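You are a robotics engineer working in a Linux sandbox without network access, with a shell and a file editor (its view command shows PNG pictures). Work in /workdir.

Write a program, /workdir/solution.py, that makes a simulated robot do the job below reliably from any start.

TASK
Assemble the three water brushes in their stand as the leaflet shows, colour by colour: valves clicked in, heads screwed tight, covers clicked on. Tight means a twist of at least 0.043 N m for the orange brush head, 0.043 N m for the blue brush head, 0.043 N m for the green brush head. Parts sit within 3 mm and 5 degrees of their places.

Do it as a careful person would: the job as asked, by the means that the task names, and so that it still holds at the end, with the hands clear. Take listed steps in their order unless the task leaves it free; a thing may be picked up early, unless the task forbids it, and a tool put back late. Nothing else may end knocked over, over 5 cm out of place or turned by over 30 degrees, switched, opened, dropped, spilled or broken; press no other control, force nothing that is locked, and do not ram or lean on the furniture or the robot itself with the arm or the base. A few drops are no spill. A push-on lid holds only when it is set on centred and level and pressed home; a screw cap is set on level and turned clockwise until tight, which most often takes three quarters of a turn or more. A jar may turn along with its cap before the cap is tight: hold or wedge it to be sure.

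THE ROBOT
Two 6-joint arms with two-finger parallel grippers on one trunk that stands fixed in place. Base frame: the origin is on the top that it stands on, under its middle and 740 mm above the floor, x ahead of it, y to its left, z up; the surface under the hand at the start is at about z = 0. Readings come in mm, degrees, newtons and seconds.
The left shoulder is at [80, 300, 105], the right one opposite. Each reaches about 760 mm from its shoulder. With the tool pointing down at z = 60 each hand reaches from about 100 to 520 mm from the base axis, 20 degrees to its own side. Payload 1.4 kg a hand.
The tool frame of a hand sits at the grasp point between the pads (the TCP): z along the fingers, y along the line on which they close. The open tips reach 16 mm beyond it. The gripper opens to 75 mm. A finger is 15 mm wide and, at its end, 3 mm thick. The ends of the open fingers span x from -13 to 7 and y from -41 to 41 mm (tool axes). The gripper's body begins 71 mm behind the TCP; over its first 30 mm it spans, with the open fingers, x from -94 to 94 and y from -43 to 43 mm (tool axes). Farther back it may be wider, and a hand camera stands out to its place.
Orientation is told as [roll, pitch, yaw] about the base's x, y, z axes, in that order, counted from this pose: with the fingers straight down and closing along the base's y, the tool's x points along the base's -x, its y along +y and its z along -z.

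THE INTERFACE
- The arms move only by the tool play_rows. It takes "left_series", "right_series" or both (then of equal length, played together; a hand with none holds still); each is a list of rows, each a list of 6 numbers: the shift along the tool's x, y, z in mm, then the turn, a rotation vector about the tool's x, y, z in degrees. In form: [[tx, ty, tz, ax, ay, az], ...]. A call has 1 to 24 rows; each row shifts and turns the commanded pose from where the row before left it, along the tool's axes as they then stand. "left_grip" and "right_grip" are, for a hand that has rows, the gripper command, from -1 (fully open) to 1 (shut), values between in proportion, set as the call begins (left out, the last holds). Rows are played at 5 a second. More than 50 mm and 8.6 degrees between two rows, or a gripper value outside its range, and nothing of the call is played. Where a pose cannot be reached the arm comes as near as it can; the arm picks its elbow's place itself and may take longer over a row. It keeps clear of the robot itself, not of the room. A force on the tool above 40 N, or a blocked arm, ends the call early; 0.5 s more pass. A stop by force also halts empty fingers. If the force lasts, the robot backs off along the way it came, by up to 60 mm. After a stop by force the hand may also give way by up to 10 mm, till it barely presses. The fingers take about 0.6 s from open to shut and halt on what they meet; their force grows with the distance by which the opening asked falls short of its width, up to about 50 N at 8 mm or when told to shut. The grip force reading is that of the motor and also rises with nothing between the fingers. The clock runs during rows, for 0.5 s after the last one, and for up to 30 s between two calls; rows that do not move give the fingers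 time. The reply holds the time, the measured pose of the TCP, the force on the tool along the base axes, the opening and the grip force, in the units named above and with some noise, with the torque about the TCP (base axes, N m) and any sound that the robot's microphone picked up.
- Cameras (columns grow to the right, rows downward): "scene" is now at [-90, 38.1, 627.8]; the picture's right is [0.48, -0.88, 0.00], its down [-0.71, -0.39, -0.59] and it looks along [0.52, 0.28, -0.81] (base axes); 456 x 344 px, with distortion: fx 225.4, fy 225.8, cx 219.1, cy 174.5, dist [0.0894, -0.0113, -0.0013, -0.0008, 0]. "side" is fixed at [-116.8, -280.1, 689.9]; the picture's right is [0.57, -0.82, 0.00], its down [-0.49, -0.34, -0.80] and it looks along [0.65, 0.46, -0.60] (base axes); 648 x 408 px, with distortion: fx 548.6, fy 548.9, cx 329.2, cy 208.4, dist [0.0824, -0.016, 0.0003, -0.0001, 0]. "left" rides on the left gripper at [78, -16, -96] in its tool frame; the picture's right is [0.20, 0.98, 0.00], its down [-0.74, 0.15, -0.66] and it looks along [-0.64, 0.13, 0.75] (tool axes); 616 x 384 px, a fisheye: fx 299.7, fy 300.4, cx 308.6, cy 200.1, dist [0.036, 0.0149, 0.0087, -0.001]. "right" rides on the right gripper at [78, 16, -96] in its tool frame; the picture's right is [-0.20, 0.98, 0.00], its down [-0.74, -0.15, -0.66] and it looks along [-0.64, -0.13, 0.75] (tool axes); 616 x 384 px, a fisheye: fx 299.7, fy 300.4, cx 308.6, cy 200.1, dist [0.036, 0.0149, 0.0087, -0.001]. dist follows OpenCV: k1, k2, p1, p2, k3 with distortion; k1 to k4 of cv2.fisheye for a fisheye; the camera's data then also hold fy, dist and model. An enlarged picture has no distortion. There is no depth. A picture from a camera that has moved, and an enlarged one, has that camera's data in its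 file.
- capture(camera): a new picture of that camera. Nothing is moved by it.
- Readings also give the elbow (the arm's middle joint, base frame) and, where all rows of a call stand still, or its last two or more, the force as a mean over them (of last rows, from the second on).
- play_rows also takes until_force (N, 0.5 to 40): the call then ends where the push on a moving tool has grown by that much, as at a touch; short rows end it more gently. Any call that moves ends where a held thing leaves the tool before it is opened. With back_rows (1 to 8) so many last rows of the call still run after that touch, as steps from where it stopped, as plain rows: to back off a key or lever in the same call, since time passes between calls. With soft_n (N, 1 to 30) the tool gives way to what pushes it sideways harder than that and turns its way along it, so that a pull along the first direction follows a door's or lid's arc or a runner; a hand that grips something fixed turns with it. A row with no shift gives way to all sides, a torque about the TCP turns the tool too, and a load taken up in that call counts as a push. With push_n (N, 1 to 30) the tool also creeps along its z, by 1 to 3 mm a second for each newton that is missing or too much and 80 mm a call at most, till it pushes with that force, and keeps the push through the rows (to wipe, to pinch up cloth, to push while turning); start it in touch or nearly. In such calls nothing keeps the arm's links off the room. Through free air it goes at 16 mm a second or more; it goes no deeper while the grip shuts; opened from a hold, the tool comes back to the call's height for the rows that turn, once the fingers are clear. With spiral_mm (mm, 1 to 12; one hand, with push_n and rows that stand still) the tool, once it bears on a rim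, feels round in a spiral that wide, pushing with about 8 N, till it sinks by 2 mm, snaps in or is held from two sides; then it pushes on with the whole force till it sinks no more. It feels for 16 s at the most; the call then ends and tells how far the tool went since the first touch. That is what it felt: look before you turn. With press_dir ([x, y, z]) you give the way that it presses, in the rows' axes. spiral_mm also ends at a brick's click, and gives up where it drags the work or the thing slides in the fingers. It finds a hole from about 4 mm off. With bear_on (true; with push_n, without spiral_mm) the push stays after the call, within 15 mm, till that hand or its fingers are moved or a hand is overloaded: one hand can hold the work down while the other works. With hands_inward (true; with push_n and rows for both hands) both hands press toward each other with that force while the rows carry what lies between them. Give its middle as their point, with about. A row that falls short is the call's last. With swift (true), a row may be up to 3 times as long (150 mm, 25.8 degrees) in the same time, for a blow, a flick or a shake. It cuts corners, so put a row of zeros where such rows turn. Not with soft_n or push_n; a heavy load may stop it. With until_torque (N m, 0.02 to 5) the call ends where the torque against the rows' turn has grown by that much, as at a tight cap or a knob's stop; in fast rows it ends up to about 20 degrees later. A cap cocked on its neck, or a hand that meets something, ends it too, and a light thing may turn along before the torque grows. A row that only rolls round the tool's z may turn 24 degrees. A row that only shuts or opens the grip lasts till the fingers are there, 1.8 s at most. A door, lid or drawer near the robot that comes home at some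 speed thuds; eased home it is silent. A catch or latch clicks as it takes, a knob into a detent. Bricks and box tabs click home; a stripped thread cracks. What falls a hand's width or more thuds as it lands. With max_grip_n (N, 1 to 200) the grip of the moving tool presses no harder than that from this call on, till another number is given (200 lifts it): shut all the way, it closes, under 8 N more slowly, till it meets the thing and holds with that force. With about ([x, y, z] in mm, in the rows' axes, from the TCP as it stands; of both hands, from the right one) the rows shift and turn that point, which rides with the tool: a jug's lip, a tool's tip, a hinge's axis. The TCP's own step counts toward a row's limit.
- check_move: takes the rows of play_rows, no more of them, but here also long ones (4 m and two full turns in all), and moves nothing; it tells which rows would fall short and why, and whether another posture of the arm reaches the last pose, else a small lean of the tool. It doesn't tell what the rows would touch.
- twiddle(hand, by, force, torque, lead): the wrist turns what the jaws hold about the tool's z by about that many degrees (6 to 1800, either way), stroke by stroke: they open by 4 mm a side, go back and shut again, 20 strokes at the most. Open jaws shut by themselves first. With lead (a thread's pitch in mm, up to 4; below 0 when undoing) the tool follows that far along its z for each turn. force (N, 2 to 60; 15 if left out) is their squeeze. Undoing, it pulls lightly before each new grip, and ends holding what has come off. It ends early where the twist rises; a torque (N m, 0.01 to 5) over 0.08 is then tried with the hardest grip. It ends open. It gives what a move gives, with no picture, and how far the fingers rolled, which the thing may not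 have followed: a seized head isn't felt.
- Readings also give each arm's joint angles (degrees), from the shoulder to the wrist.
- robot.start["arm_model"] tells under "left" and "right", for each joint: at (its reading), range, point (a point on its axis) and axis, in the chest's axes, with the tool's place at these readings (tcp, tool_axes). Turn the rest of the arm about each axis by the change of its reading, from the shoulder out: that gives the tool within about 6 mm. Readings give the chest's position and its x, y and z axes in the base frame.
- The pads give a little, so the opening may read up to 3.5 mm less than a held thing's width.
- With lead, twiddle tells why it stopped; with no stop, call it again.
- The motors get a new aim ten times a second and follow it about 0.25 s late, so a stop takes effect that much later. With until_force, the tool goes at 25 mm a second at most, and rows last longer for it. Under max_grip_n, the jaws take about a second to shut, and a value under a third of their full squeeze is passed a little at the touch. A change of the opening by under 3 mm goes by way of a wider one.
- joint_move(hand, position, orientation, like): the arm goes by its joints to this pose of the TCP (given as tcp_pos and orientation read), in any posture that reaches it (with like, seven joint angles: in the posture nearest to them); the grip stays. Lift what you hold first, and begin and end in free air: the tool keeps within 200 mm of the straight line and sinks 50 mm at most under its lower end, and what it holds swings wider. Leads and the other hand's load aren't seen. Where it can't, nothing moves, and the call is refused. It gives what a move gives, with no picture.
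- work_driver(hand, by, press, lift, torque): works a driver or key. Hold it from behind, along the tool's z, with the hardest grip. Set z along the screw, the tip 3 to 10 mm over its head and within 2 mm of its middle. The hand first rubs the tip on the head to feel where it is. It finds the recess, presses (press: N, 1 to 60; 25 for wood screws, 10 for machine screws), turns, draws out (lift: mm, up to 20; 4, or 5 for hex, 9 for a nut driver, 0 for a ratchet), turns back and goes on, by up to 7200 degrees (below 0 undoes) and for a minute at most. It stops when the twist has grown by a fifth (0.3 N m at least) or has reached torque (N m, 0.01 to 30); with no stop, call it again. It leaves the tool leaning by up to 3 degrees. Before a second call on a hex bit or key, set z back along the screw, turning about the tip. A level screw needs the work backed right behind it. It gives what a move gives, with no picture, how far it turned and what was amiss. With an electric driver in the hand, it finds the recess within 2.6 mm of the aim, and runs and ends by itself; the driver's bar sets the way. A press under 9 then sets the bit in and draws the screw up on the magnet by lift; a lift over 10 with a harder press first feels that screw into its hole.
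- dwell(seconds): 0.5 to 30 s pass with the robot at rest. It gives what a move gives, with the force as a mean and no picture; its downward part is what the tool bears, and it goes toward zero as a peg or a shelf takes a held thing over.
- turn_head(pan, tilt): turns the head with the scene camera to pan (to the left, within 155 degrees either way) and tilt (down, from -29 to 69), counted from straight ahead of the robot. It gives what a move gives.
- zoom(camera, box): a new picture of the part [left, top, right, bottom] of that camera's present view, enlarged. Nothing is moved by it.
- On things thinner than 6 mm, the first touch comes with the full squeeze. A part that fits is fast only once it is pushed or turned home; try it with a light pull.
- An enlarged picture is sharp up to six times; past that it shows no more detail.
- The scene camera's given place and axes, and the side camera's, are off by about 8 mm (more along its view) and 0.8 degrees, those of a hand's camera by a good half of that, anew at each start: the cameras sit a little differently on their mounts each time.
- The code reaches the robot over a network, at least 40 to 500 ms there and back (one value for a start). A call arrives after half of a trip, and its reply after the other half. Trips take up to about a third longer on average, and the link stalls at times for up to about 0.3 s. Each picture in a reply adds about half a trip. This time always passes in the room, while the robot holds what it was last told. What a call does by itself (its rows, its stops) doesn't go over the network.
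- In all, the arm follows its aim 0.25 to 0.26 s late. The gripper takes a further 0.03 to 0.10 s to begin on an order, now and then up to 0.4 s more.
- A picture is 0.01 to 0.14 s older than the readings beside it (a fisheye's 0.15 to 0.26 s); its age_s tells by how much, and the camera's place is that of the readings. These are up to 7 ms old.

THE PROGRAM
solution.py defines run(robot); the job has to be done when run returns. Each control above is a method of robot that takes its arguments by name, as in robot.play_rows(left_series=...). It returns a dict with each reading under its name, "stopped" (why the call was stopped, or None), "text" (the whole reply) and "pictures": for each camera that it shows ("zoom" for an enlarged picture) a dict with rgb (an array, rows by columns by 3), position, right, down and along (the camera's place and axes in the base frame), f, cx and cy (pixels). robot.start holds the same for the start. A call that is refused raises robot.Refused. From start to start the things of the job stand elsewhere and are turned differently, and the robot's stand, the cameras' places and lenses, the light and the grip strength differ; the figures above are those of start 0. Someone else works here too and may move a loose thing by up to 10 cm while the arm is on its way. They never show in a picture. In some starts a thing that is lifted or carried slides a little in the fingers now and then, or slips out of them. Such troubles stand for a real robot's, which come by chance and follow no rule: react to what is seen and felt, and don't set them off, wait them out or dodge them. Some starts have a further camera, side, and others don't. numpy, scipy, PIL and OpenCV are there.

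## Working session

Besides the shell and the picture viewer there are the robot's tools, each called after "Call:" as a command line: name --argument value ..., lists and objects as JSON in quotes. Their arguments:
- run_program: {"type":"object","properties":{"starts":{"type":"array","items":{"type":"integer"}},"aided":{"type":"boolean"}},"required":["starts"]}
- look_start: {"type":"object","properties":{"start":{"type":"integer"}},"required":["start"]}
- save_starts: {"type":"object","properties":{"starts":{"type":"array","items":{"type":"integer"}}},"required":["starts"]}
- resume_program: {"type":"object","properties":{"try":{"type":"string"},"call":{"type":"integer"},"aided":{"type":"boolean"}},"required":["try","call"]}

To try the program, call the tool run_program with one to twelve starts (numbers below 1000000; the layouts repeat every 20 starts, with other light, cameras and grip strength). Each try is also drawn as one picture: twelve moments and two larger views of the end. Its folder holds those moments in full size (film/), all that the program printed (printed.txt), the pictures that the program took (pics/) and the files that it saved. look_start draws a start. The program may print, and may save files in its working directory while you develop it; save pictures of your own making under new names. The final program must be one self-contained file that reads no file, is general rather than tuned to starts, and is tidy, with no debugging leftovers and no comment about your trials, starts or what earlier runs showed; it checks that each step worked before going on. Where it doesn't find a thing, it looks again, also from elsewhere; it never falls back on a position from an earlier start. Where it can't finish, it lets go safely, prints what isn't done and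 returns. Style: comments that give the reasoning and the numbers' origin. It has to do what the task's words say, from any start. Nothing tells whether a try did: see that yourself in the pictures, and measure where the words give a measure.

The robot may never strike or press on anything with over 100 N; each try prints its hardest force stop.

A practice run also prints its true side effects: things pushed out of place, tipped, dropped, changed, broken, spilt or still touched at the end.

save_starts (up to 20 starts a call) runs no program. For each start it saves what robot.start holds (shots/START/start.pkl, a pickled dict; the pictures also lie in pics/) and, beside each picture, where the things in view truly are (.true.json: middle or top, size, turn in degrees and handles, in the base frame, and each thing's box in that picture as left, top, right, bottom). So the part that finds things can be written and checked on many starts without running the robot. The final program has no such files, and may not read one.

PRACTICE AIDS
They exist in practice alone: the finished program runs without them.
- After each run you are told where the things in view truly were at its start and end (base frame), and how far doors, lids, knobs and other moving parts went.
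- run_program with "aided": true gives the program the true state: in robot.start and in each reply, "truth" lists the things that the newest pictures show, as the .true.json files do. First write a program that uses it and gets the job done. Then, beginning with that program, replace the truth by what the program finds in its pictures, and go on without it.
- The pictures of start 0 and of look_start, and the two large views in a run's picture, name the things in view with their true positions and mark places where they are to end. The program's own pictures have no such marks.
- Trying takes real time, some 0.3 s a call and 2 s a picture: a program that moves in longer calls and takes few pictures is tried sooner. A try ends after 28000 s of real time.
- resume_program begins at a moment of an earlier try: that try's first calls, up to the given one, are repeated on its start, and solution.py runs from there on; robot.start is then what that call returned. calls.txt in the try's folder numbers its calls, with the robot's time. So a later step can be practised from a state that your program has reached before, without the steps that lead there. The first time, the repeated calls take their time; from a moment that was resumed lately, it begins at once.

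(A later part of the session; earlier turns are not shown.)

```bash
cd /workdir && cat src/f_hand.py src/g_room.py
```

```text
# ---------------------------------------------------------------- moving the hand

def hand_balls(opening, mount):
    """Balls (x, y, z, radius) that cover fingers, palm, wrist and camera, in the tool frame."""
    rows = []
    for side in (-1, 1):
        corners = finger_corners(opening, side)
        for a, b in ((0, 2), (1, 3), (0, 6), (1, 4), (4, 7), (7, 8), (2, 5), (5, 9), (3, 10), (8, 10), (4, 10), (0, 9)):
            steps = 2 + int(np.linalg.norm(corners[a] - corners[b]) / 7)
            rows += [np.r_[p, 0] for p in np.linspace(corners[a], corners[b], steps)]
    rows += [[x, y, -72, 12] for x in np.linspace(-84, -3, 6) for y in np.linspace(-40, 40, 5)]
    rows += [[-44, 0, z, 48] for z in (-115, -155, -195)]
    # The camera is a 24 mm cube behind its lens, on a stalk.
    rows += [np.r_[place(mount, [x, y, z]), 5] for x in (-9, 9) for y in (-9, 9) for z in (-21, -3)]
    rows += [[x, -12, -108, 9] for x in (10, 25, 40, 55, 70)]
    return np.array(rows, float)


EASE = np.array([11, 7.8, 5.4, 3.6, 2.4, 1.5, 0.9, 0.5, 0.25, 0.1, 0]) / 15  # share of a run-up left after each row


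class Hand:
    """The left hand.

    aim is the pose the motors were last told, in their own reckoning, and lead how far it has to lie
    ahead of where they are to end. goal is the true pose last asked for, force the push asked for there.
    held is the thing in the fingers, or None, and hold its pose in the tool frame.
    """

    def __init__(self, robot):
        # The start's own reading is some tenths of a mm off its picture, so a new pair is taken.
        self.first = dict(robot.dwell(seconds=0.5), pictures=robot.capture(camera="left")["pictures"])
        self.robot, self.arm, self.heard = robot, Arm(robot.start, self.first), ""
        self.note(self.first)
        self.aim, self.lead = read_pose(self.first), np.zeros(6)
        self.goal, self.force, self.held, self.hold = self.pose, 0.0, None, None

    def note(self, reply):
        self.reply, self.opening = reply, reply["left_opening"]
        self.heard += " ".join(line for line in reply["text"].splitlines() if line.startswith("heard"))
        exact = self.arm.solve(read_pose(reply))
        self.q = np.array(reply["left_joint angles"])[JOINTS] if exact is None else exact

    @property
    def pose(self):
        return self.arm.true_pose(self.q)

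    @property
    def foot(self):
        """The middle of the held thing's lower end, in the tool frame."""
        return self.hold[:3, 3]

    def balls(self):
        """Balls that cover the hand as it is now, with what it holds."""
        balls = hand_balls(self.opening, self.arm.mount)
        if self.held is None:
            return balls
        heights = np.linspace(self.held.shape.radius, self.held.shape.length - 3, 10)[:, None]
        return np.vstack([balls, np.c_[place(self.hold, heights * UP), np.full(10, self.held.shape.radius)]])

    def view(self, picture):
        # The camera's place is told with more digits than the tool's, so the angles come from it.
        exact = self.arm.solve(camera_pose(picture) @ inverse(self.arm.mount))
        self.q = self.q if exact is None else exact
        return View(picture, self.pose @ self.arm.camera(), self.pose, self.opening)

    def look(self):
        return self.view(self.robot.capture(camera="left")["pictures"]["left"])

    def zoom(self, points, margin):
        box = View(self.first["pictures"]["left"], self.pose @ self.arm.camera()).box(points, margin)
        return self.view(self.robot.zoom(camera="left", box=box)["pictures"]["zoom"])

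    def angles(self, pose):
        q = self.arm.reach(pose)
        if q is None:
            raise Trouble("the arm does not reach there")
        return q

    def aim_for(self, q):
        return nudged(self.arm.chain(q)[0], self.lead)

    def spaced(self, aims, pace):
        """Rows of at most pace mm and 8 degrees from the present aim through these."""
        rows = [self.aim]
        for aim in aims:
            start, step = rows[-1], gap(aim, rows[-1])
            count = int(max(np.linalg.norm(step[:3]) / pace, np.linalg.norm(step[3:]) / 8)) + 1
            rows += [nudged(start, step * (k + 1) / count) for k in range(count)]
        return rows[1:]

    def play(self, aims, **options):
        """Takes the aim through these poses, a row each. A stop ends it, and raises Stopped."""
        for first in range(0, len(aims), 24):
            rows, reached = [], self.aim
            for aim in aims[first:first + 24]:
                step = inverse(reached) @ aim
                # The robot rounds shifts to 0.1 mm; unless that is done here too, the two aims drift apart.
                shift, by = step[:3, 3].round(1), turn_of(step[:3, :3]).round(2)
                rows.append(np.r_[shift, by].tolist())
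                reached = reached @ frame(shift, turn(by))
            reply = self.robot.play_rows(left_series=rows, **options)
            self.aim = reached
            self.note(reply)
            if reply["stopped"] or "out of reach" in reply["text"]:
                self.settle()
                raise Stopped(f"the arm stopped ({reply['stopped'] or 'out of reach'})")

    def settle(self):
        """Takes off any push and makes the aim known again, which after a stop may be anywhere within 20 mm.

        Rows count from the last aim; only a move by the joints names its pose outright.
        """
        q = np.clip(self.q, self.arm.low + 1, self.arm.high - 1)
        self.aim, self.lead, self.goal, self.force = self.arm.chain(q)[0], np.zeros(6), self.pose, 0.0
        orientation = Rotation.from_matrix(self.aim[:3, :3] @ TOOL_DOWN).as_euler("xyz", degrees=True)
        self.note(self.robot.joint_move(hand="left", position=self.aim[:3, 3].tolist(),
                                        orientation=orientation.tolist(), like=np.insert(q, 2, 0).tolist()))

    def grip(self, opening, force=200):
        self.play([self.aim] * 2, left_grip=float(np.clip(1 - opening / 37.5, -1, 1)), max_grip_n=force)

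    def check_grip(self, thing):
        # A light or skew grip reads up to 4 mm more, a barrel held by its neck 4 mm less.
        if not 0.6 * thing.kind.width < self.opening < thing.kind.width + 5:
            raise Trouble(f"the fingers stand at {self.opening:.0f} mm, not on it")

    def shut(self, thing, force=200):
        self.grip(0, force)
        self.check_grip(thing)
        self.held, self.hold = thing, hold_after(self.pose, thing.pose)

    def let_go(self, thing):
        self.grip(jaws(thing))
        self.held = self.hold = None

    def follow(self, path):
        """Goes through these read joint angles."""
        aims = self.spaced([self.aim_for(q) for q in path], 35)
        self.play(aims + aims[-1:])
        self.goal, self.force = self.arm.true_pose(path[-1]), 0.0

    def rise(self, mm):
        self.follow(rising(self.arm, self.q)[1:round(mm / 8) + 1])

    def arrive(self, goal, point, within, tries, back=UP):
        """Brings a point of the tool to where goal puts it, within (level, upright) mm.

        Small steps make the joints stick and jump by millimetres, but a run-up from 15 mm back that
        eases out ends alike each time, to about 0.5 mm. So the run-up is repeated with a better aim.
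        """
        q, run_up = self.angles(goal), 15 * back
        if self.arm.reach(shifted(goal, run_up), 2) is None:
            run_up = self.arm.true_pose(rising(self.arm, q)[2])[:3, 3] - goal[:3, 3]
        for attempt in range(tries):
            aim = self.aim_for(q)
            rise = self.spaced([shifted(aim, run_up)], 6)
            self.play(rise + rise[-1:] * 2 + [shifted(aim, run_up * left) for left in EASE])
            self.goal, self.force = goal, 0.0
            miss = place(goal, point) - place(self.pose, point)
            if np.hypot(*miss[:2]) < within[0] and abs(miss[2]) < within[1]:
                return
            # Friction and sag call for 7 mm at most: more would only press on something in the way.
            if np.linalg.norm(miss) > 11:
                raise Trouble("the hand is held up on its way down")
            self.lead += (0.6 if attempt else 0.9) * (gap(aim, read_pose(self.reply)) - self.lead)
            self.lead = self.lead.clip(-9, 9)

    def press(self, point, *stretches, **options):
        """Goes through (goal, force, rows) stretches while a point of the tool pushes straight down.

        The joints are springs, so a force is asked for by aiming as far beyond the goal as they
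        give under it. Unlike a plain push downward, that does not skid sideways.
        """
        aims = []
        for goal, force, rows in stretches:
            start = self.goal @ frame(point)
            step = gap(goal @ frame(point), start)
            for share in np.arange(1, rows + 1) / rows:
                q = self.angles(nudged(start, share * step) @ frame(-point))
                aims.append(self.aim_for(self.arm.pressing(q, point, -(self.force + share * (force - self.force)) * UP)))
            self.goal, self.force = goal, force
        self.play(self.spaced(aims + aims[-1:], 30), **options)

    def wiggle(self, point, tug, heading):
        """Keeps goal and push, and tugs a point of the tool to and fro with tug N along three level lines."""
        q = self.angles(self.goal)
        forces = [tug * share * turn([0, 0, heading + line])[:, 0] - self.force * UP
                  for line in (0, 60, 120) for share in (0.6, 1, 0.6, 0, -0.6, -1, -0.6, 0)]
        self.play(self.spaced([self.aim_for(self.arm.pressing(q, point, force)) for force in forces], 45))


# ---------------------------------------------------------------- what stands where

class Thing:
    """A part of a brush. Its state goes from loose over held and set (on its place) to fast."""

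    def __init__(self, colour, kind):
        self.colour, self.kind, self.state, self.pose = colour, kind, "loose", None
        self.shape = HEADS[colour] if kind is HEAD else kind.shape

    def __str__(self):
        return f"{self.colour} {self.kind.name}"


class Room:
    """What is known of the things on the board, and how they stand in the way."""

    def __init__(self):
        self.stand, self.holes = None, {}
        self.things = {(colour, kind): Thing(colour, kind) for kind in KINDS for colour in COLOURS}

    @property
    def floor(self):
        """The board's height; until the stand is found, that of the table with a 10 mm board on it."""
        return 10.0 if self.stand is None else self.stand[2, 3] - Stand.HEIGHT

    def hole(self, colour):
        return place(self.stand, self.holes[colour])

    def set_stand(self, pose):
        """Notes the stand's pose, which is level, and takes along what is in it."""
        self.stand = frame(pose[:3, 3], turn([0, 0, np.degrees(np.arctan2(pose[1, 0], pose[0, 0]))]))
        for thing in self.things.values():
            if thing.state in ("set", "fast"):
                thing.pose = frame(self.hole(thing.colour) + thing.kind.home * UP)

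    def lost(self):
        return [thing for thing in self.things.values() if thing.state == "loose" and thing.pose is None]

    def tallest(self):
        """The height under which everything stays, wherever it may have been moved to."""
        tops = [place(thing.pose, thing.shape.length * UP)[2] for thing in self.things.values() if thing.state == "fast"]
        return max(tops + [self.floor + max(shape.length for shape in HEADS.values()) + 3])

    def clearance(self, balls, apart=(), floor=None):
        """How far balls (x, y, z, radius) keep from the floor and from all but the things in apart."""
        at = balls[:, :3]
        # The hand keeps to its own half of the table: in the other half the leaflet leans away.
        distance = np.minimum(at[:, 2] - (self.floor if floor is None else floor), at[:, 1] - 5 + 0.3 * at[:, 2])
        if self.stand is not None:
            local = place(inverse(self.stand), at)
            for half, top in (((Stand.LENGTH / 2, Stand.WIDTH / 2), 0), (np.divide(Stand.PLATE, 2), -Stand.BLOCK)):
                distance = np.minimum(distance, outside(np.c_[abs(local[:, :2]) - half, local[:, 2] - top]))
        for thing in self.things.values():
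            if thing.pose is not None and thing not in apart:
                local, half = place(inverse(thing.pose), at), thing.shape.length / 2
                excess = np.c_[np.hypot(local[:, 0], local[:, 1]) - thing.shape.radius, abs(local[:, 2] - half) - half]
                distance = np.minimum(distance, outside(excess))
        return (distance - balls[:, 3]).min()

    def hiding(self, apart=(), also=(), doubt=3.0):
        """A test of which points are hidden from an eye, also by further (shape, pose) pairs.

        Loose things were seen from afar only, so they count as doubt mm wider.
        """
        blockers = [(thing.shape, thing.pose, doubt if thing.state == "loose" else 0.8)
                    for thing in self.things.values() if thing.pose is not None and thing not in apart]

        def hidden(points, eye):
            blocked = np.zeros(len(points), bool)
            if self.stand is not None and STAND not in apart:
                back = inverse(self.stand)
                blocked = STAND.blocks(place(back, points), place(back, eye))
            for shape, pose, margin in blockers + [(*pair, 0.8) for pair in also]:
                back = inverse(pose)
                blocked |= shape.blocks(place(back, points), place(back, eye), margin)
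            return blocked
        return hidden


def outside(excess):
    """Distance to a box or cylinder, from how far each coordinate lies beyond it; below 0 inside."""
    return np.linalg.norm(np.maximum(excess, 0), axis=1) + np.minimum(excess.max(1), 0)


def carried(pose, balls):
    return np.c_[place(pose, balls[:, :3]), balls[:, 3]]


def rising(arm, q):
    """Joint angles that raise the tool from q in steps of about 8 mm, straight up while that is in reach."""
    path = [q]
    for _ in range(20):
        q = path[-1]
        higher = arm.reach(shifted(arm.true_pose(q), 8 * UP), min(4, arm.slack(q)))
        path.append(np.r_[q[0], q[1] - 0.6, max(q[2] - 0.5, min(q[2], 30)), q[3:]] if higher is None else higher)
    return path


def route(arm, room, start, goal, balls, margin, floor=None):
    """Joint angles from start up, across and down to goal, no higher than keeps margin mm clear, or None."""
    def clear(path, floor=None):
        placed = [carried(arm.true_pose(q), balls) for q in path]
        return min(min(room.clearance(at, floor=floor), arm.clearance(q, at)) for q, at in zip(path, placed))

    up, down = rising(arm, start), rising(arm, goal)
    ends = clear([start]), clear([goal])
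    for a, b in sorted(itertools.product((0, 2, 5, 9, 14, 20), repeat=2), key=sum):
        widest = abs(down[b] - up[a]).max()
        across = list(np.linspace(up[a], down[b], int(widest / 3) + 2)[1:])
        # A short step may stay as near to things as its ends are.
        if (clear(across, floor) >= min(margin, min(ends) - 1 + widest / 2)
                and clear(up[:a + 1]) >= min(margin, ends[0] - 3) and clear(down[:b + 1]) >= min(margin, ends[1] - 3)):
            return up[3:a:3] + up[a:a + 1] + across + down[:b][::3][::-1]
    return None
```

```bash
cd /workdir && cat src/j_plan.py src/z_dev.py
```

```text
# ---------------------------------------------------------------- choosing how to hold things

TIPS = np.array([[7.0, 0, 16], [-4.3, 0, 16]])  # the fingertips' two corners, midway between the fingers
PAD = np.array([1.0, 0, 11])  # the middle of the patch that grips
GOOD, LEAST = 12.0, 3.0  # margins, in degrees or mm: more than GOOD is no better, less than LEAST is no use


def heading_of(way):
    return np.degrees(np.arctan2(way[1], way[0]))


def grasp(room, thing, heading, pitch, roll=0, lean=0):
    """The tool's pose to grip a thing.

    For a lying one, heading counts from the way to its foot, and lean turns the hand round its axis.
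    """
    pose, kind = thing.pose, thing.kind
    if stands(pose):
        axes, (height, short) = tool_axes(heading, pitch), kind.standing
        return frame(place(pose, height * UP) - short * turn([0, 0, heading])[:, 0] - axes @ TIPS[0], axes)
    axes = tool_axes(heading_of(-pose[:3, 2]) + heading, pitch, roll)
    corners = (TIPS - TIPS.mean(0)) @ axes.T
    middle = place(pose, (kind.lying + abs(corners[0] @ pose[:3, 2])) * UP)
    # The lower corner goes well under the thing's axis, but stays 2 mm above the board.
    depth = np.clip(middle[2] - room.floor - 2 - dip(thing, lean), 0.6 * kind.paint[2], 7)
    over = turn(lean * pose[:3, 2])
    return frame(middle + over @ ((abs(corners[0, 2]) - depth) * UP - axes @ TIPS.mean(0)), over @ axes)


def dip(thing, lean):
    """How much lower one of the open fingers, 3 mm thick, gets when the hand leans."""
    return (jaws(thing) / 2 + 3) * abs(np.sin(np.radians(lean)))


def hold_after(tool, pose):
    """A thing's pose in the tool frame once the fingers have shut on it.

    They centre it, but their pads are so soft and narrow that they take out little of a skew.
    """
    loose = inverse(tool) @ pose
    height = (PAD - loose[:3, 3]) @ loose[:3, 2]
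    axis = unit(loose[:3, 2] * [1, 0.7, 1])
    return along(place(loose, height * UP) * [1, 0, 1] - height * axis, axis)


def upright(hold, foot, heading):
    """The tool's pose, with the fingers towards heading, that stands the held thing on this point."""
    ahead = unit(UP - hold[2, 2] * hold[:3, 2])
    axes = turn([0, 0, heading]) @ np.array([ahead, np.cross(hold[:3, 2], ahead), hold[:3, 2]])
    return frame(foot - axes @ hold[:3, 3], axes)


def entry(room, thing):
    """The height above the stand at which a thing's foot first meets what it goes into or over."""
    if thing.kind is BARREL:
        return 0.0
    below = room.things[thing.colour, KINDS[KINDS.index(thing.kind) - 1]]
    return below.kind.home + below.shape.length


def jaws(thing):
    """An opening that leaves 7 mm on each side, and 12 in the stand, where the hand swings round with it open."""
    return 2 * thing.shape.radius + (14 if thing.state in ("loose", "held") else 24)


class Planner:
    """Tries headings and pitches of the hand for reach, room and a free view, and picks the best."""

    def __init__(self, arm, room):
        self.arm, self.room = arm, room

    def margin(self, poses, balls, apart, floor=None, point=None, force=0.0):
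        """The least margin at these poses; in the last, point pushes down with force."""
        least = GOOD
        for pose in poses:
            q = self.arm.reach(pose, 0)
            if q is None:
                return -np.inf
            placed = carried(pose, balls)
            least = min(least, self.arm.slack(q), self.arm.clearance(q, placed), self.room.clearance(placed, apart, floor))
        # What is asked for in a push must be in reach too, but the arm never gets there.
        return min(least, 2 * self.arm.slack(self.arm.pressing(q, point, -force * UP))) if force else least

    def blindness(self, pose, points, apart):
        """The share of these points that the camera can't see from this pose of the tool."""
        return self.room.hiding(apart, doubt=8)(points, place(pose, self.arm.camera()[:3, 3])).mean()

    def balls(self, thing):
        return hand_balls(jaws(thing), self.arm.mount)

    def brush(self, colour):
        return [thing for thing in self.room.things.values() if thing.colour == colour and thing.state != "loose"]

    def placing(self, thing, hold):
        """The best (worth, heading) with which to put a thing, held like this, in its place."""
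        hole, top, own = self.room.hole(thing.colour), entry(self.room, thing), self.brush(thing.colour)
        balls, best = self.balls(thing), (-np.inf, None)
        for aside in range(-120, 121, 10):
            heading = self.arm.bearing(hole) + aside
            poses = [upright(hold, hole + height * UP, heading) for height in (top + 20, thing.kind.home)]
            worth = self.margin(poses, balls, own, point=hold[:3, 3], force=thing.kind.push)
            if worth > LEAST:
                watched = hole + np.maximum(top - np.arange(0, 50, 10), 1)[:, None] * UP
                # From the arm's own side, the left, the hand has the most room.
                worth -= 6 * self.blindness(shifted(poses[0], -17 * UP), watched, own) + 0.02 * abs(aside + 15)
                best = max(best, (worth, heading))
        return best

    def stances(self, thing):
        """Ways to grip a loose thing, as (cost in mm of margin, (heading, pitch, roll, lean))."""
        if stands(thing.pose):
            bearing = self.arm.bearing(thing.pose[:3, 3])
            # At about 58 degrees the thing's side lies along the whole of the pad.
            return [(0.015 * abs(aside) + 0.12 * abs(pitch - 58), (bearing + aside, pitch, 0, 0))
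                    for aside in range(-120, 121, 10) for pitch in range(30, 76, 5)]
        # Far out the wrist can't rise, so the camera hangs low and may have to dodge the stand. A lean
        # keeps the pads square on the thing, if there is room under it; gripping askew is the last resort.
        height = place(thing.pose, thing.kind.lying * UP)[2] - self.room.floor
        leans = [lean for lean in range(-30, 31, 10) if lean == 0 or dip(thing, lean) < height - 3]
        return [(0.6 * abs(askew) + 0.08 * abs(lean) + 0.03 * abs(pitch - 50), (askew, pitch, roll, lean))
                for askew in range(-24, 25, 4) for pitch in range(34, 91, 2) for roll in (0, 180) for lean in leans]

    def picking(self, thing, least=LEAST):
        """The best stance to grip a loose thing so that it can also be placed."""
        balls, placings, best = self.balls(thing), {}, (-np.inf, None)
        watched = place(thing.pose, np.linspace(*thing.kind.paint[:2], 6)[:, None] * UP)
        for cost, stance in sorted(self.stances(thing)):
            if GOOD - cost <= best[0]:
                break
            pose = grasp(self.room, thing, *stance)
            floor = place(pose, TIPS)[:, 2].min() - dip(thing, stance[3]) - GOOD  # the fingertips are meant to go low
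            margin = self.margin([pose, shifted(pose, 12 * UP)], balls, [thing], floor)
            if margin > least and margin - cost > best[0]:
                if stance[1:3] not in placings:
                    placings[stance[1:3]] = self.placing(thing, hold_after(pose, thing.pose))[0]
                worth = margin - cost - 6 * self.blindness(pose, watched, [thing]) + placings[stance[1:3]] - GOOD
                best = max(best, (worth, stance), key=lambda option: option[0])
        if best[1] is None:
            raise Trouble("no way to grip it leaves the hand room")
        return best[1]

    def turning(self, thing, force):
        """The (pitch, first heading, last heading) of the longest clockwise stroke on a thing in the stand."""
        balls, own, best = self.balls(thing), self.brush(thing.colour), (0, None)
        bearing = self.arm.bearing(thing.pose[:3, 3])
        for pitch in range(40, 71, 5):
            run = []
            for heading in bearing + np.arange(80, -81, -5):
                pose = grasp(self.room, thing, heading, pitch)
                free = self.margin([shifted(pose, 15 * UP), pose], balls, own, point=PAD, force=force) > 6
                run = run + [heading] if free else []
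                if run:
                    best = max(best, (run[0] - run[-1] + 0.1 * pitch, (pitch, run[0], run[-1])))
        if best[1] is None:
            raise Trouble("the hand has no room at the brush")
        return best[1]


import pickle,base64,copy,time,sys
np.set_printoptions(precision=2,suppress=True,linewidth=200)
LOG=open('log.txt','w')
_print=print
def P(*a): _print(*a,file=LOG,flush=True)
KEEP=[]; PICS=open('pics.pkl','wb')
_note=Hand.note
def note(s,r):
    _note(s,r)
    extra=[l for l in r['text'].split('\n') if l and not l.startswith(('time_s','left_','right_','chest','head pan','left joints allow'))]
    P('   .',getattr(s.robot,'n',0),r['time_s'],r.get('stopped') or '',s.pose[:3,3].round(1),'lead',(s.aim[:3,3]-np.array(r['left_tcp_pos'])).round(0) if hasattr(s,'aim') else '','F',r['left_contact_force'],'g',r['left_opening'],' | '.join(extra)[:300])
Hand.note=note
SHAPES=dict({'STAND':STAND},**{k.name.upper()+'.shape':k.shape for k in KINDS},**{f'HEADS[{c!r}]':h for c,h in HEADS.items()})
def flush():
    while KEEP: pickle.dump(KEEP.pop(0),PICS)
    PICS.flush()
_view=Hand.view; COUNT=[0]
def view(s,picture):
    v=_view(s,picture); flush(); v.id=COUNT[0]; COUNT[0]+=1
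    f=sys._getframe(2)
    v.rec=dict(jpg=cv2.imencode('.jpg',v.rgb,[1,93])[1],focal=v.focal,centre=v.centre,fisheye=v.fisheye,q=s.q,opening=s.opening,pose=v.pose,tool=v.tool,tag=f.f_code.co_name,items=[],floor=ROOM[0].floor,stand=ROOM[0].stand)
    KEEP.append(v.rec); P('pic',v.id,v.rec['tag']); return v
Hand.view=view
_fit=Fit.__init__
def fit(s,view,shape,guess,*a,**k):
    _fit(s,view,shape,guess,*a,**k); name=next((n for n,x in SHAPES.items() if x is shape),None); who=sys._getframe(1).f_code.co_name
    if name and hasattr(view,'rec') and (who not in('recognise','<listcomp>') or s.support>.7):
        view.rec['items'].append((name,s.pose)); view.rec['tag']+=f' {s.support:.2f}'
        P('   fit',who,name,f'{s.support:.2f}','at',s.pose[:3,3].round(1),'axis',s.pose[:3,2],'moved',(s.pose[:3,3]-guess[:3,3]).round(1))
Fit.__init__=fit
ROOM=[None]; _room=Room.__init__
def room(s): _room(s); ROOM[0]=s
Room.__init__=room
class Counted:
    def __init__(s,r): s.r=r; s.n=0; s.start=r.start; s.Refused=r.Refused
    def __getattr__(s,k):
        def f(**a):
            s.n+=1; r=getattr(s.r,k)(**a)
            if r.get('time_s',0)>LIMIT or time.time()-T0>REAL: raise SystemExit('dev time limit')
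            return r
        return f

LIMIT=2600; REAL=4200; T0=time.time(); RESUME=None; CK={}; STOP_AFTER=None
def print(*a): _print(*a); P('PRINT',*a)
def traced(cls,name,show=True):
    f=getattr(cls,name)
    def g(s,*a,**k):
        P('>>',name,*[str(x) if isinstance(x,Thing) else np.round(x,1) if isinstance(x,(float,tuple)) else '' for x in a])
        r=f(s,*a,**k)
        if r is not None and not isinstance(r,Fit) and np.size(r)<8: P('<<',name,np.round(np.array(r,float),2))
        return r
    setattr(cls,name,g)
for n in ('picking','turning'): traced(Planner,n)
for n in ('pick','set_on','push_home','screw','recover','put_back'): traced(Job,n)
for n in ('miss','above_home'): traced(Gauge,n)
traced(Hand,'wiggle'); traced(Scout,'look_again')
_arr=Hand.arrive
def arr(s,goal,point,*a,**k):
    try: _arr(s,goal,point,*a,**k)
    finally: P('   arrived',(place(goal,point)-place(s.pose,point)).round(1),'q',s.q.round(0))
Hand.arrive=arr
_fh=Job.foot_height
def fh(s):
    r=_fh(s)
    if r!=getattr(s,'_fh',None): P('   foot',round(r,1))
    s._fh=r; return r
Job.foot_height=fh
_sa=Gauge.held
def see_held(g,v):
    s=g.hand; old=s.hold; r=_sa(g,v); d=np.linalg.norm(s.hold[:3,3]-old[:3,3]); a=angle(s.hold[:3,2],old[:3,2])
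    P('   hold',s.hold[:3,3].round(1),'ang',round(np.degrees(np.arctan2(s.hold[0,2],-s.hold[2,2])),1),'SLIP %.1f mm %.1f deg'%(d,a) if d>2.5 or a>3 else ''); return r
Gauge.held=see_held
def truth(job):
    T=job.robot.capture(camera='side').get('truth') if job.robot.start.get('truth') else None
    return {x['name']:x for x in T or []}
_regrip=Job.regrip
def regrip(s,t,*a):
    T=truth(s); b,h=T.get(t.colour+' brush barrel'),T.get(t.colour+' brush head')
    if b and h: P('REL',t.colour,(h['yaw']-b['yaw']+180)%360-180,'barrel',b['yaw'],b['tilt'],h['foot_top_z'])
    _regrip(s,t,*a)
Job.regrip=regrip
_mount=Job.mount
def mount(job,thing):
    hand,room=job.hand,job.room; name=f'{thing.colour}_{thing.kind.name}'
    st=dict(hand.robot.start); st['pictures']={}; fi=dict(hand.first); fi['pictures']={'left':dict(fi['pictures']['left'],rgb=None)}
    CK[name]=copy.deepcopy(dict(n=hand.robot.n,start=st,first=fi,arm=hand.arm.__dict__,hand={a:(b if a!='reply' else {x:y for x,y in b.items() if x!='pictures'}) for a,b in hand.__dict__.items() if a not in('robot','arm','first','held')},
        stand=room.stand,holes=room.holes,things={(c,k.name):{a:b for a,b in t.__dict__.items() if a not in('shape','kind')} for (c,k),t in room.things.items()}))
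    pickle.dump(CK,open('ckpt.pkl','wb')); P('CHECKPOINT',name,hand.robot.n,'t',hand.reply['time_s'],'cpu',round(time.process_time()),'real',round(time.time()-T0))
    if thing.state!='fast': _mount(job,thing)
    if name==STOP_AFTER: raise Trouble('dev stop')
Job.mount=mount
_run=run; _job=Job.__init__
def run(robot):
    robot=Counted(robot)
    if RESUME:
        c=pickle.loads(base64.b64decode(RESUME)); c['first']['pictures']['left']['rgb']=np.zeros((384,616,3),np.uint8); robot.start=c['start']; robot.n=c['n']; robot.capture=robot.dwell=lambda **k:c['first']
        def init(job,r):
            _job(job,r); del robot.capture,robot.dwell; job.hand.arm.__dict__.update(c['arm']); job.hand.__dict__.update(c['hand']); job.room.stand=c['stand']; job.room.holes=c['holes']
            for (col,k),t in job.room.things.items(): t.__dict__.update(c['things'][col,k.name])
            job.scout.calibrate=lambda:None
            fp=job.scout.find_parts; job.scout.find_parts=lambda first=(): fp(first) if len(first) else None
        Job.__init__=init
    try: _run(robot)
    except SystemExit as e: print(e)
    except Exception as e:
        import traceback; P(traceback.format_exc()); print('CRASH',repr(e))
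    finally: flush(); P('END calls',robot.n,'pics',COUNT,'cpu',round(time.process_time()),'real',round(time.time()-T0))
```

```bash
cd /workdir && cat src/k_job.py
```

```text
# ---------------------------------------------------------------- close looks

SEEN = 0.65  # a fit with this much of its outline on edges has found its thing; wrong ones get about half


class Gauge:
    """Measures things near the hand in enlarged pictures, to some tenths of a mm."""

    def __init__(self, hand, room):
        self.hand, self.room = hand, room

    def loose(self, thing, mm):
        """Corrects the pose of a loose thing, known to about mm; it is lost if it isn't there."""
        pose, length = thing.pose, thing.shape.length
        view = self.hand.zoom(place(pose, [0 * UP, length * UP]), 10 + 2 * mm)
        doubts = ([mm, mm, 1.2], 0.5) if stands(pose) else ([mm, mm, 0.8 * mm], [0.7, 0.7, 2])
        spread = spread_of(*doubts, lever=pose[:3, 2] * thing.kind.lying)
        fit = Fit(view, thing.shape, pose, spread, veil(self.room, thing, pose))
        if fit.support < SEEN or not has_colour(view, thing, fit.pose):
            thing.pose = None
            raise Unseen("it is not seen where it was")
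        thing.pose = fit.pose

    def held(self, view):
        """Measures how the held thing sits in the fingers, and gives its pose. It may have slid or swung."""
        hand = self.hand
        hand.check_grip(hand.held)
        fits, skew = [], 1 + 15 * abs(hand.hold[1, 2])
        for swing, degrees, mm in [(0, 1, 1.5), (0, 4, 4)] + [(swing, 4, 2) for swing in (-12, 12, -24, 24, -38, 38)]:
            guess = view.tool @ frame(PAD, turn([0, swing, 0])) @ frame(-PAD) @ hand.hold
            spread = spread_of([mm, 0.4, mm], [skew, degrees, skew], view.tool[:3, :3], place(view.tool, PAD) - guess[:3, 3])
            fits.append(Fit(view, hand.held.shape, guess, spread))
            if fits[-1].support > 0.85:
                break
        # A short thing looks much alike when swung towards the camera, so a swing has to fit clearly better.
        axis = view.tool[:3, :3] @ hand.hold[:3, 2]
        fit = max(fits, key=lambda fit: fit.support - min(0.03 * angle(fit.pose[:3, 2], axis), 0.18))
        if fit.support < SEEN:
            raise Trouble("it can't be made out in the fingers")
        hand.hold = inverse(view.tool) @ fit.pose
        return fit.pose

    def base(self, view, colour, kind, mm, also=()):
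        """Corrects where a brush stands, by its part of this kind or else by the stand, and gives that pose.

        The arm's remaining errors of 2 or 3 mm differ from pose to pose. They are put down to the
        stand's place, so that it is right for the pose from which it was seen last.
        """
        room = self.room
        if kind is None:
            shape, pose, point, apart = STAND, room.stand, room.holes[colour], [STAND]
        else:
            base = room.things[colour, kind]
            shape, pose, point, apart = base.shape, base.pose, base.shape.length * UP, [base]
        spread = spread_of([mm, mm, 0.6 * mm], 0.3 if kind is None else 0.5, lever=pose[:3, :3] @ point)
        fit = Fit(view, shape, pose, spread, room.hiding(apart, also))
        if fit.support < SEEN or kind is not None and not has_colour(view, base, fit.pose):
            raise Unseen("its place is not seen where it was")
        room.set_stand(shifted(room.stand, place(fit.pose, point) - place(pose, point)))
        return fit.pose

    def miss(self, mm):
        """How far the held thing's foot is from the middle of what it goes into or over."""
        hand, room, thing = self.hand, self.room, self.hand.held
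        hole = room.hole(thing.colour)
        if thing.kind is BARREL:
            points = [hole + side * 60 * room.stand[:3, 0] for side in (-1, 1)]
        else:
            points = [hole + (thing.kind.home - 22) * UP, place(hand.pose @ hand.hold, thing.shape.length * UP)]
        view = hand.zoom(np.array(points), 10)
        pose = self.held(view)
        self.base(view, thing.colour, {BARREL: None, COVER: HEAD}.get(thing.kind, BARREL), mm, [(thing.shape, pose)])
        return pose[:3, 3] - room.hole(thing.colour) - entry(room, thing) * UP

    def above_home(self, thing):
        """How far above home a thing in the stand sits; it is lost if it isn't there."""
        kind, hole = thing.kind, self.room.hole(thing.colour)
        heights = (0, 72) if kind is BARREL else (42, kind.home + thing.shape.length + 4)
        view = self.hand.zoom(hole + np.array(heights)[:, None] * UP, 12)
        if kind is BARREL:
            self.base(view, thing.colour, None, 2)
            home, doubt = thing.pose, [0.7, 0.7, 3]
        else:
            barrel = self.base(view, thing.colour, BARREL, 2.5)
            home, doubt = barrel @ frame((kind.home - BARREL.home) * UP), [0.25, 0.25, 3]
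        fit = Fit(view, thing.shape, home, spread_of(doubt, 0.8), veil(self.room, thing, home))
        if fit.support < SEEN:
            thing.state, thing.pose = "loose", None
            raise Unseen("it is not seen in its place")
        return (fit.pose[:3, 3] - home[:3, 3]) @ home[:3, 2]


# ---------------------------------------------------------------- the job

LIGHT = 8.0   # N: with this push on it, a barrel stays put in its hole while its head runs down the thread
FIRM = 20.0   # N: and with this against about 0.08 N m, which takes the head to the end of its thread
TIGHT = 0.06  # N m: the 0.043 asked for, and what the push may add to the reading
ATTEMPTS = 6  # for each part


class Job:
    """Puts the parts in one by one."""

    def __init__(self, robot):
        self.robot, self.room, self.hand = robot, Room(), Hand(robot)
        self.scout, self.gauge = Scout(self.hand, self.room), Gauge(self.hand, self.room)
        self.planner = Planner(self.hand.arm, self.room)
        self.taken_from = None  # the poses of tool and thing when it was picked up

    # ------------------------------------------------------------ gripping and carrying

    def travel(self, pose):
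        """Goes to a pose by a clear way."""
        hand = self.hand
        for margin in (18, 9, 3):
            path = route(hand.arm, self.room, hand.q, hand.angles(pose), hand.balls(), margin)
            if path is not None:
                return hand.follow(path)
        raise Trouble("there is no clear way for the arm")

    def hover(self, thing, stance):
        """Brings the open fingers 12 mm over a thing's top, ready to come down."""
        hand, pose = self.hand, grasp(self.room, thing, *stance)
        hand.grip(jaws(thing))
        # The height of what lies is the less certain, and a leaning hand has one finger lower.
        top = place(thing.pose, thing.shape.length * UP)[2] + (0 if stands(thing.pose) else thing.shape.radius + 8)
        steps = int(np.ceil((top + 12 - place(pose, TIPS)[:, 2].min()) / 8))
        self.travel(hand.arm.true_pose(rising(hand.arm, hand.angles(pose))[steps]))

    def pick(self, thing):
        """Comes down round a loose thing by sight, grips and lifts it, and sees how it sits."""
        hand = self.hand
        # Seen from afar its place is good to 5 mm: too rough for tight spots, but enough to get a close look.
        rough = self.planner.picking(thing, -5)
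        self.hover(thing, rough)
        self.gauge.loose(thing, 5)
        stance = self.planner.picking(thing)
        if abs(np.subtract(stance, rough)).max() > 3:
            self.hover(thing, stance)
            self.gauge.loose(thing, 2.5)
        back = turn(stance[3] * thing.pose[:3, 2]) @ UP
        hand.arrive(shifted(grasp(self.room, thing, *stance), 11 * back), TIPS[0], (1.5, 2.5), 4, back)
        for _ in range(3):
            self.gauge.loose(thing, 1.5)
            goal = grasp(self.room, thing, *stance)
            if np.linalg.norm(place(goal, TIPS[0]) - place(hand.pose, TIPS[0])) < 1.4:
                break
            hand.arrive(goal, TIPS[0], (0.8, 0.9), 4, back)
        # Gripped askew, a barrel has to turn into line, which its cradle allows only once it is lifted.
        askew = not stands(thing.pose) and abs(stance[0]) > 4
        hand.shut(thing, 10 if askew else 200)
        self.taken_from, thing.state, thing.pose = (hand.pose, hand.pose @ hand.hold), "held", None
        if askew:
            hand.rise(24)
            hand.grip(0)
        hand.rise(16 if askew else 40)
        self.gauge.held(hand.zoom(place(hand.pose @ hand.hold, [0 * UP, thing.shape.length * UP]), 18))

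    def put_back(self, thing):
        """Sets a held thing down where it was taken from, making up for a swing in the fingers if the arm can."""
        hand, (tool, pose) = self.hand, self.taken_from
        if hand.arm.reach(shifted(pose @ inverse(hand.hold), 16 * UP), LEAST) is not None:
            tool = pose @ inverse(hand.hold)
        self.travel(shifted(tool, 16 * UP))
        hand.arrive(shifted(tool, 1.5 * UP), PAD, (1.0, 1.5), 3)
        thing.state, thing.pose = "loose", pose
        hand.let_go(thing)
        hand.rise(40)

    # ------------------------------------------------------------ putting on

    def standing_at(self, height, heading=None):
        """The tool's pose that has the held thing upright, with its foot so high over its hole."""
        heading = heading_of(self.hand.goal[:3, 2]) if heading is None else heading
        return upright(self.hand.hold, self.room.hole(self.hand.held.colour) + height * UP, heading)

    def foot_height(self):
        # Under a push, the motors read the tool 0.3 mm a newton deeper than it is.
        hand = self.hand
        return place(hand.pose, hand.foot)[2] - self.room.hole(hand.held.colour)[2] + 0.3 * hand.force

    def line_up(self, thing, heading, within):
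        """Brings the held thing's foot 3.5 mm over its place, till it is seen to be there. Gives its height."""
        hand, top = self.hand, entry(self.room, thing)
        # A run-up from a little aside takes up the play of the first joint the same way each time.
        back = UP + turn([0, 0, hand.arm.bearing(self.room.hole(thing.colour))])[:, 1] / 3
        for hop in range(7):
            hand.arrive(self.standing_at(top + 3.5, heading), hand.foot, (0.6, 1.5), 2, back)
            miss = self.gauge.miss(1.5)
            if np.hypot(*miss[:2]) < within + 0.2 * hop and miss[2] < 6:
                hand.goal, hand.lead = hand.pose, gap(hand.aim, read_pose(hand.reply))
                return top + miss[2]
        raise Trouble("it can't be lined up with its place")

    def sinks_below(self, height, tugs):
        """Whether the held thing's foot gets below this height, if need be by ever stronger wiggles."""
        for k, tug in enumerate(tugs):
            # From more than 6 mm higher it is not on the rim, but on something else.
            if not 0 < self.foot_height() - height < 6:
                break
            self.hand.wiggle(self.hand.foot, tug, 20 * k)
        return self.foot_height() <= height

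    def set_on(self, thing):
        """Lines the held thing up by sight, feels it over the rim and lowers it all the way."""
        hand, kind, top = self.hand, thing.kind, entry(self.room, thing)
        heading = self.planner.placing(thing, hand.hold)[1]
        if heading is None:
            raise Trouble("held like this, it can't be brought to its place")
        self.travel(self.standing_at(top + 20, heading))
        self.gauge.miss(3)
        for within in kind.fit * np.array([1, 0.5, 0.3]):
            rows = int((self.line_up(thing, heading, within) - kind.catch + 1) / 1.5) + 1
            # It lands before it is pushed, for in free air a push would carry the hand aside.
            landed = self.standing_at(kind.catch - 1, heading)
            hand.press(hand.foot, (landed, 0, rows), (landed, 0, 2), (landed, kind.feel, 3))
            # To slide on the rim it takes a tug of 0.4 times the push.
            if self.sinks_below(kind.catch - 2, 0.4 * kind.feel + np.array([0.7, 1.4, 2.1])):
                hand.press(hand.foot, (self.standing_at(kind.rest, heading), 3.5, 3 + int((kind.catch - kind.rest) / 3)))
                # What is this far on stays there: lifting it again would pull the barrel out of the stand.
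                if self.sinks_below(kind.rest + 2.5, [2]) or self.foot_height() < kind.rest + 7:
                    thing.state = "set"
                    self.room.set_stand(self.room.stand)
                    return
            hand.press(hand.foot, (self.standing_at(self.foot_height(), heading), 0, 3),
                       (self.standing_at(top + 6, heading), 0, 8))
        raise Trouble("it does not go in")

    def regrip(self, thing, heading, pitch, above):
        """Grips a thing in the stand, which sits so far above home, with the hand already round or over it."""
        thing.pose = frame(self.room.hole(thing.colour) + (thing.kind.home + above) * UP)
        self.hand.arrive(grasp(self.room, thing, heading, pitch), TIPS[0], (1.5, 1.5), 4)
        self.hand.shut(thing)

    def release(self, thing):
        """Eases off the push, opens, and rises enough for a free look at the thing."""
        self.hand.press(self.hand.foot, (self.standing_at(self.foot_height()), 0, 6))
        self.hand.let_go(thing)
        self.hand.rise(24)

    def push_home(self, thing):
        """Presses a barrel to the bottom of its hole, or a valve or cover till it clicks, and looks at it."""
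        hand, kind = self.hand, thing.kind
        if hand.held is None:
            pitch, first, last = self.planner.turning(thing, kind.push)
            self.hover(thing, ((first + last) / 2, pitch))
            self.regrip(thing, (first + last) / 2, pitch, self.gauge.above_home(thing))
        # A cover clicks at about 4 N and a valve at about 11.
        for force in (kind.push,) if kind is BARREL else np.arange(7, kind.push + 1, 6):
            if kind is BARREL or "snap" not in hand.heard:
                hand.press(hand.foot, (self.standing_at(kind.home), force, 6))
        self.release(thing)
        above = self.gauge.above_home(thing)
        if above > (2.8 if kind is BARREL else 2.0 if "snap" in hand.heard else 0.6):
            raise Trouble(f"it sits {above:.1f} mm too high")

    def screw(self, thing):
        """Turns a head clockwise stroke by stroke till it is seen to be down and felt to be tight.

        The thread takes two turns for its 4 mm. The other arm can't reach round the leaflet to hold
        the barrel, so the push on the head holds it by its friction in the stand.
        """
        hand = self.hand
        if hand.held is not None:
            self.release(thing)
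        pitch, first, last = self.planner.turning(thing, FIRM)
        self.hover(thing, (first, pitch))
        rows, turned, firmly = int((first - last) / 7) + 1, 0, 0
        while turned < 2000:
            above = self.gauge.above_home(thing)
            self.regrip(thing, first, pitch, above)
            start, end = (grasp(self.room, thing, heading, pitch) for heading in (first, last))
            axis = place(inverse(start), thing.pose[:3, 3])
            # The last 0.7 mm, and what the sight of it may be off by, are less than 200 degrees.
            down = above < (0.7 if turned < 1100 else 1.4)
            # Where the barrel still slips before the twist is felt, the push grows.
            force = FIRM + np.clip(firmly / 50 - 6, 0, 6) if down or turned > 900 else LIGHT
            try:
                hand.press(axis, (start, force, 5))
                hand.press(axis, (end, force, rows), **({"until_torque": TIGHT} if down and firmly >= 200 else {}))
            except Stopped as stop:
                if "torque" not in str(stop):
                    raise
                self.release(thing)
                return
            turned, firmly = turned + first - last, firmly + down * (first - last)
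            hand.press(axis, (end, 0, 5))
            hand.let_go(thing)
            hand.press(axis, (start, 0, rows))
        raise Trouble(f"it is {above:.1f} mm from home and not felt to be tight")

    # ------------------------------------------------------------ the course of the work

    def advance(self, thing):
        """Takes a thing from whatever state it is in to fast."""
        if thing.state == "loose":
            if thing.pose is None:
                raise Unseen("it is not seen")
            self.pick(thing)
            self.hand.heard = ""
        if thing.state == "held":
            self.set_on(thing)
        if thing.kind is HEAD:
            self.screw(thing)
        else:
            self.push_home(thing)
        thing.state = "fast"
        self.room.set_stand(self.room.stand)

    def recover(self, thing, trouble, give_up_hold):
        """After trouble: takes the push off, lets go of what isn't being carried, rises, and looks again."""
        hand, near = self.hand, self.hand.pose[:3, 3]
        hand.settle()
        if thing.state == "held" and hand.opening < 4:
            # What slips out over its place may well have dropped into it.
            in_place = np.hypot(*(place(hand.pose, hand.foot) - self.room.hole(thing.colour))[:2]) < 6
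            thing.state = "set" if in_place else "loose"
            self.room.set_stand(self.room.stand)
        if thing.state != "held":
            hand.let_go(thing)
        hand.rise(56)
        if thing.state == "held" and give_up_hold:
            self.put_back(thing)
        if isinstance(trouble, Unseen) or thing in self.room.lost():
            if hand.held is None:
                hand.grip(75)
            self.scout.look_again(near)

    def mount(self, thing):
        for attempt in range(ATTEMPTS):
            try:
                return self.advance(thing)
            except (Trouble, self.robot.Refused) as trouble:
                print(f"{thing}: {trouble}")
                try:
                    # Every third time a held thing is set down: for a better grip, or for good.
                    self.recover(thing, trouble, attempt % 3 == 2)
                except (Trouble, self.robot.Refused) as further:
                    print(f"{thing}: {further}")
        if self.hand.held is not None:
            raise Trouble(f"{thing}: it can't be set down where it was")

    def work(self):
        room = self.room
        self.scout.calibrate()
        self.scout.find_parts()
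        # Far holes first: the hand then never has to reach over a taller brush.
        order = sorted(COLOURS, key=lambda colour: -np.linalg.norm(room.hole(colour) - self.hand.arm.points[0]))
        for stage, kind in enumerate(KINDS):
            for colour in order:
                if all(room.things[colour, earlier].state == "fast" for earlier in KINDS[:stage]):
                    self.mount(room.things[colour, kind])
        self.hand.rise(80)


def run(robot):
    job = Job(robot)
    try:
        job.work()
    except (Trouble, robot.Refused) as trouble:
        print(trouble)
    undone = [str(thing) for thing in job.room.things.values() if thing.state != "fast"]
    print("Not done: " + ", ".join(undone) if undone else "All three brushes are assembled.")
```

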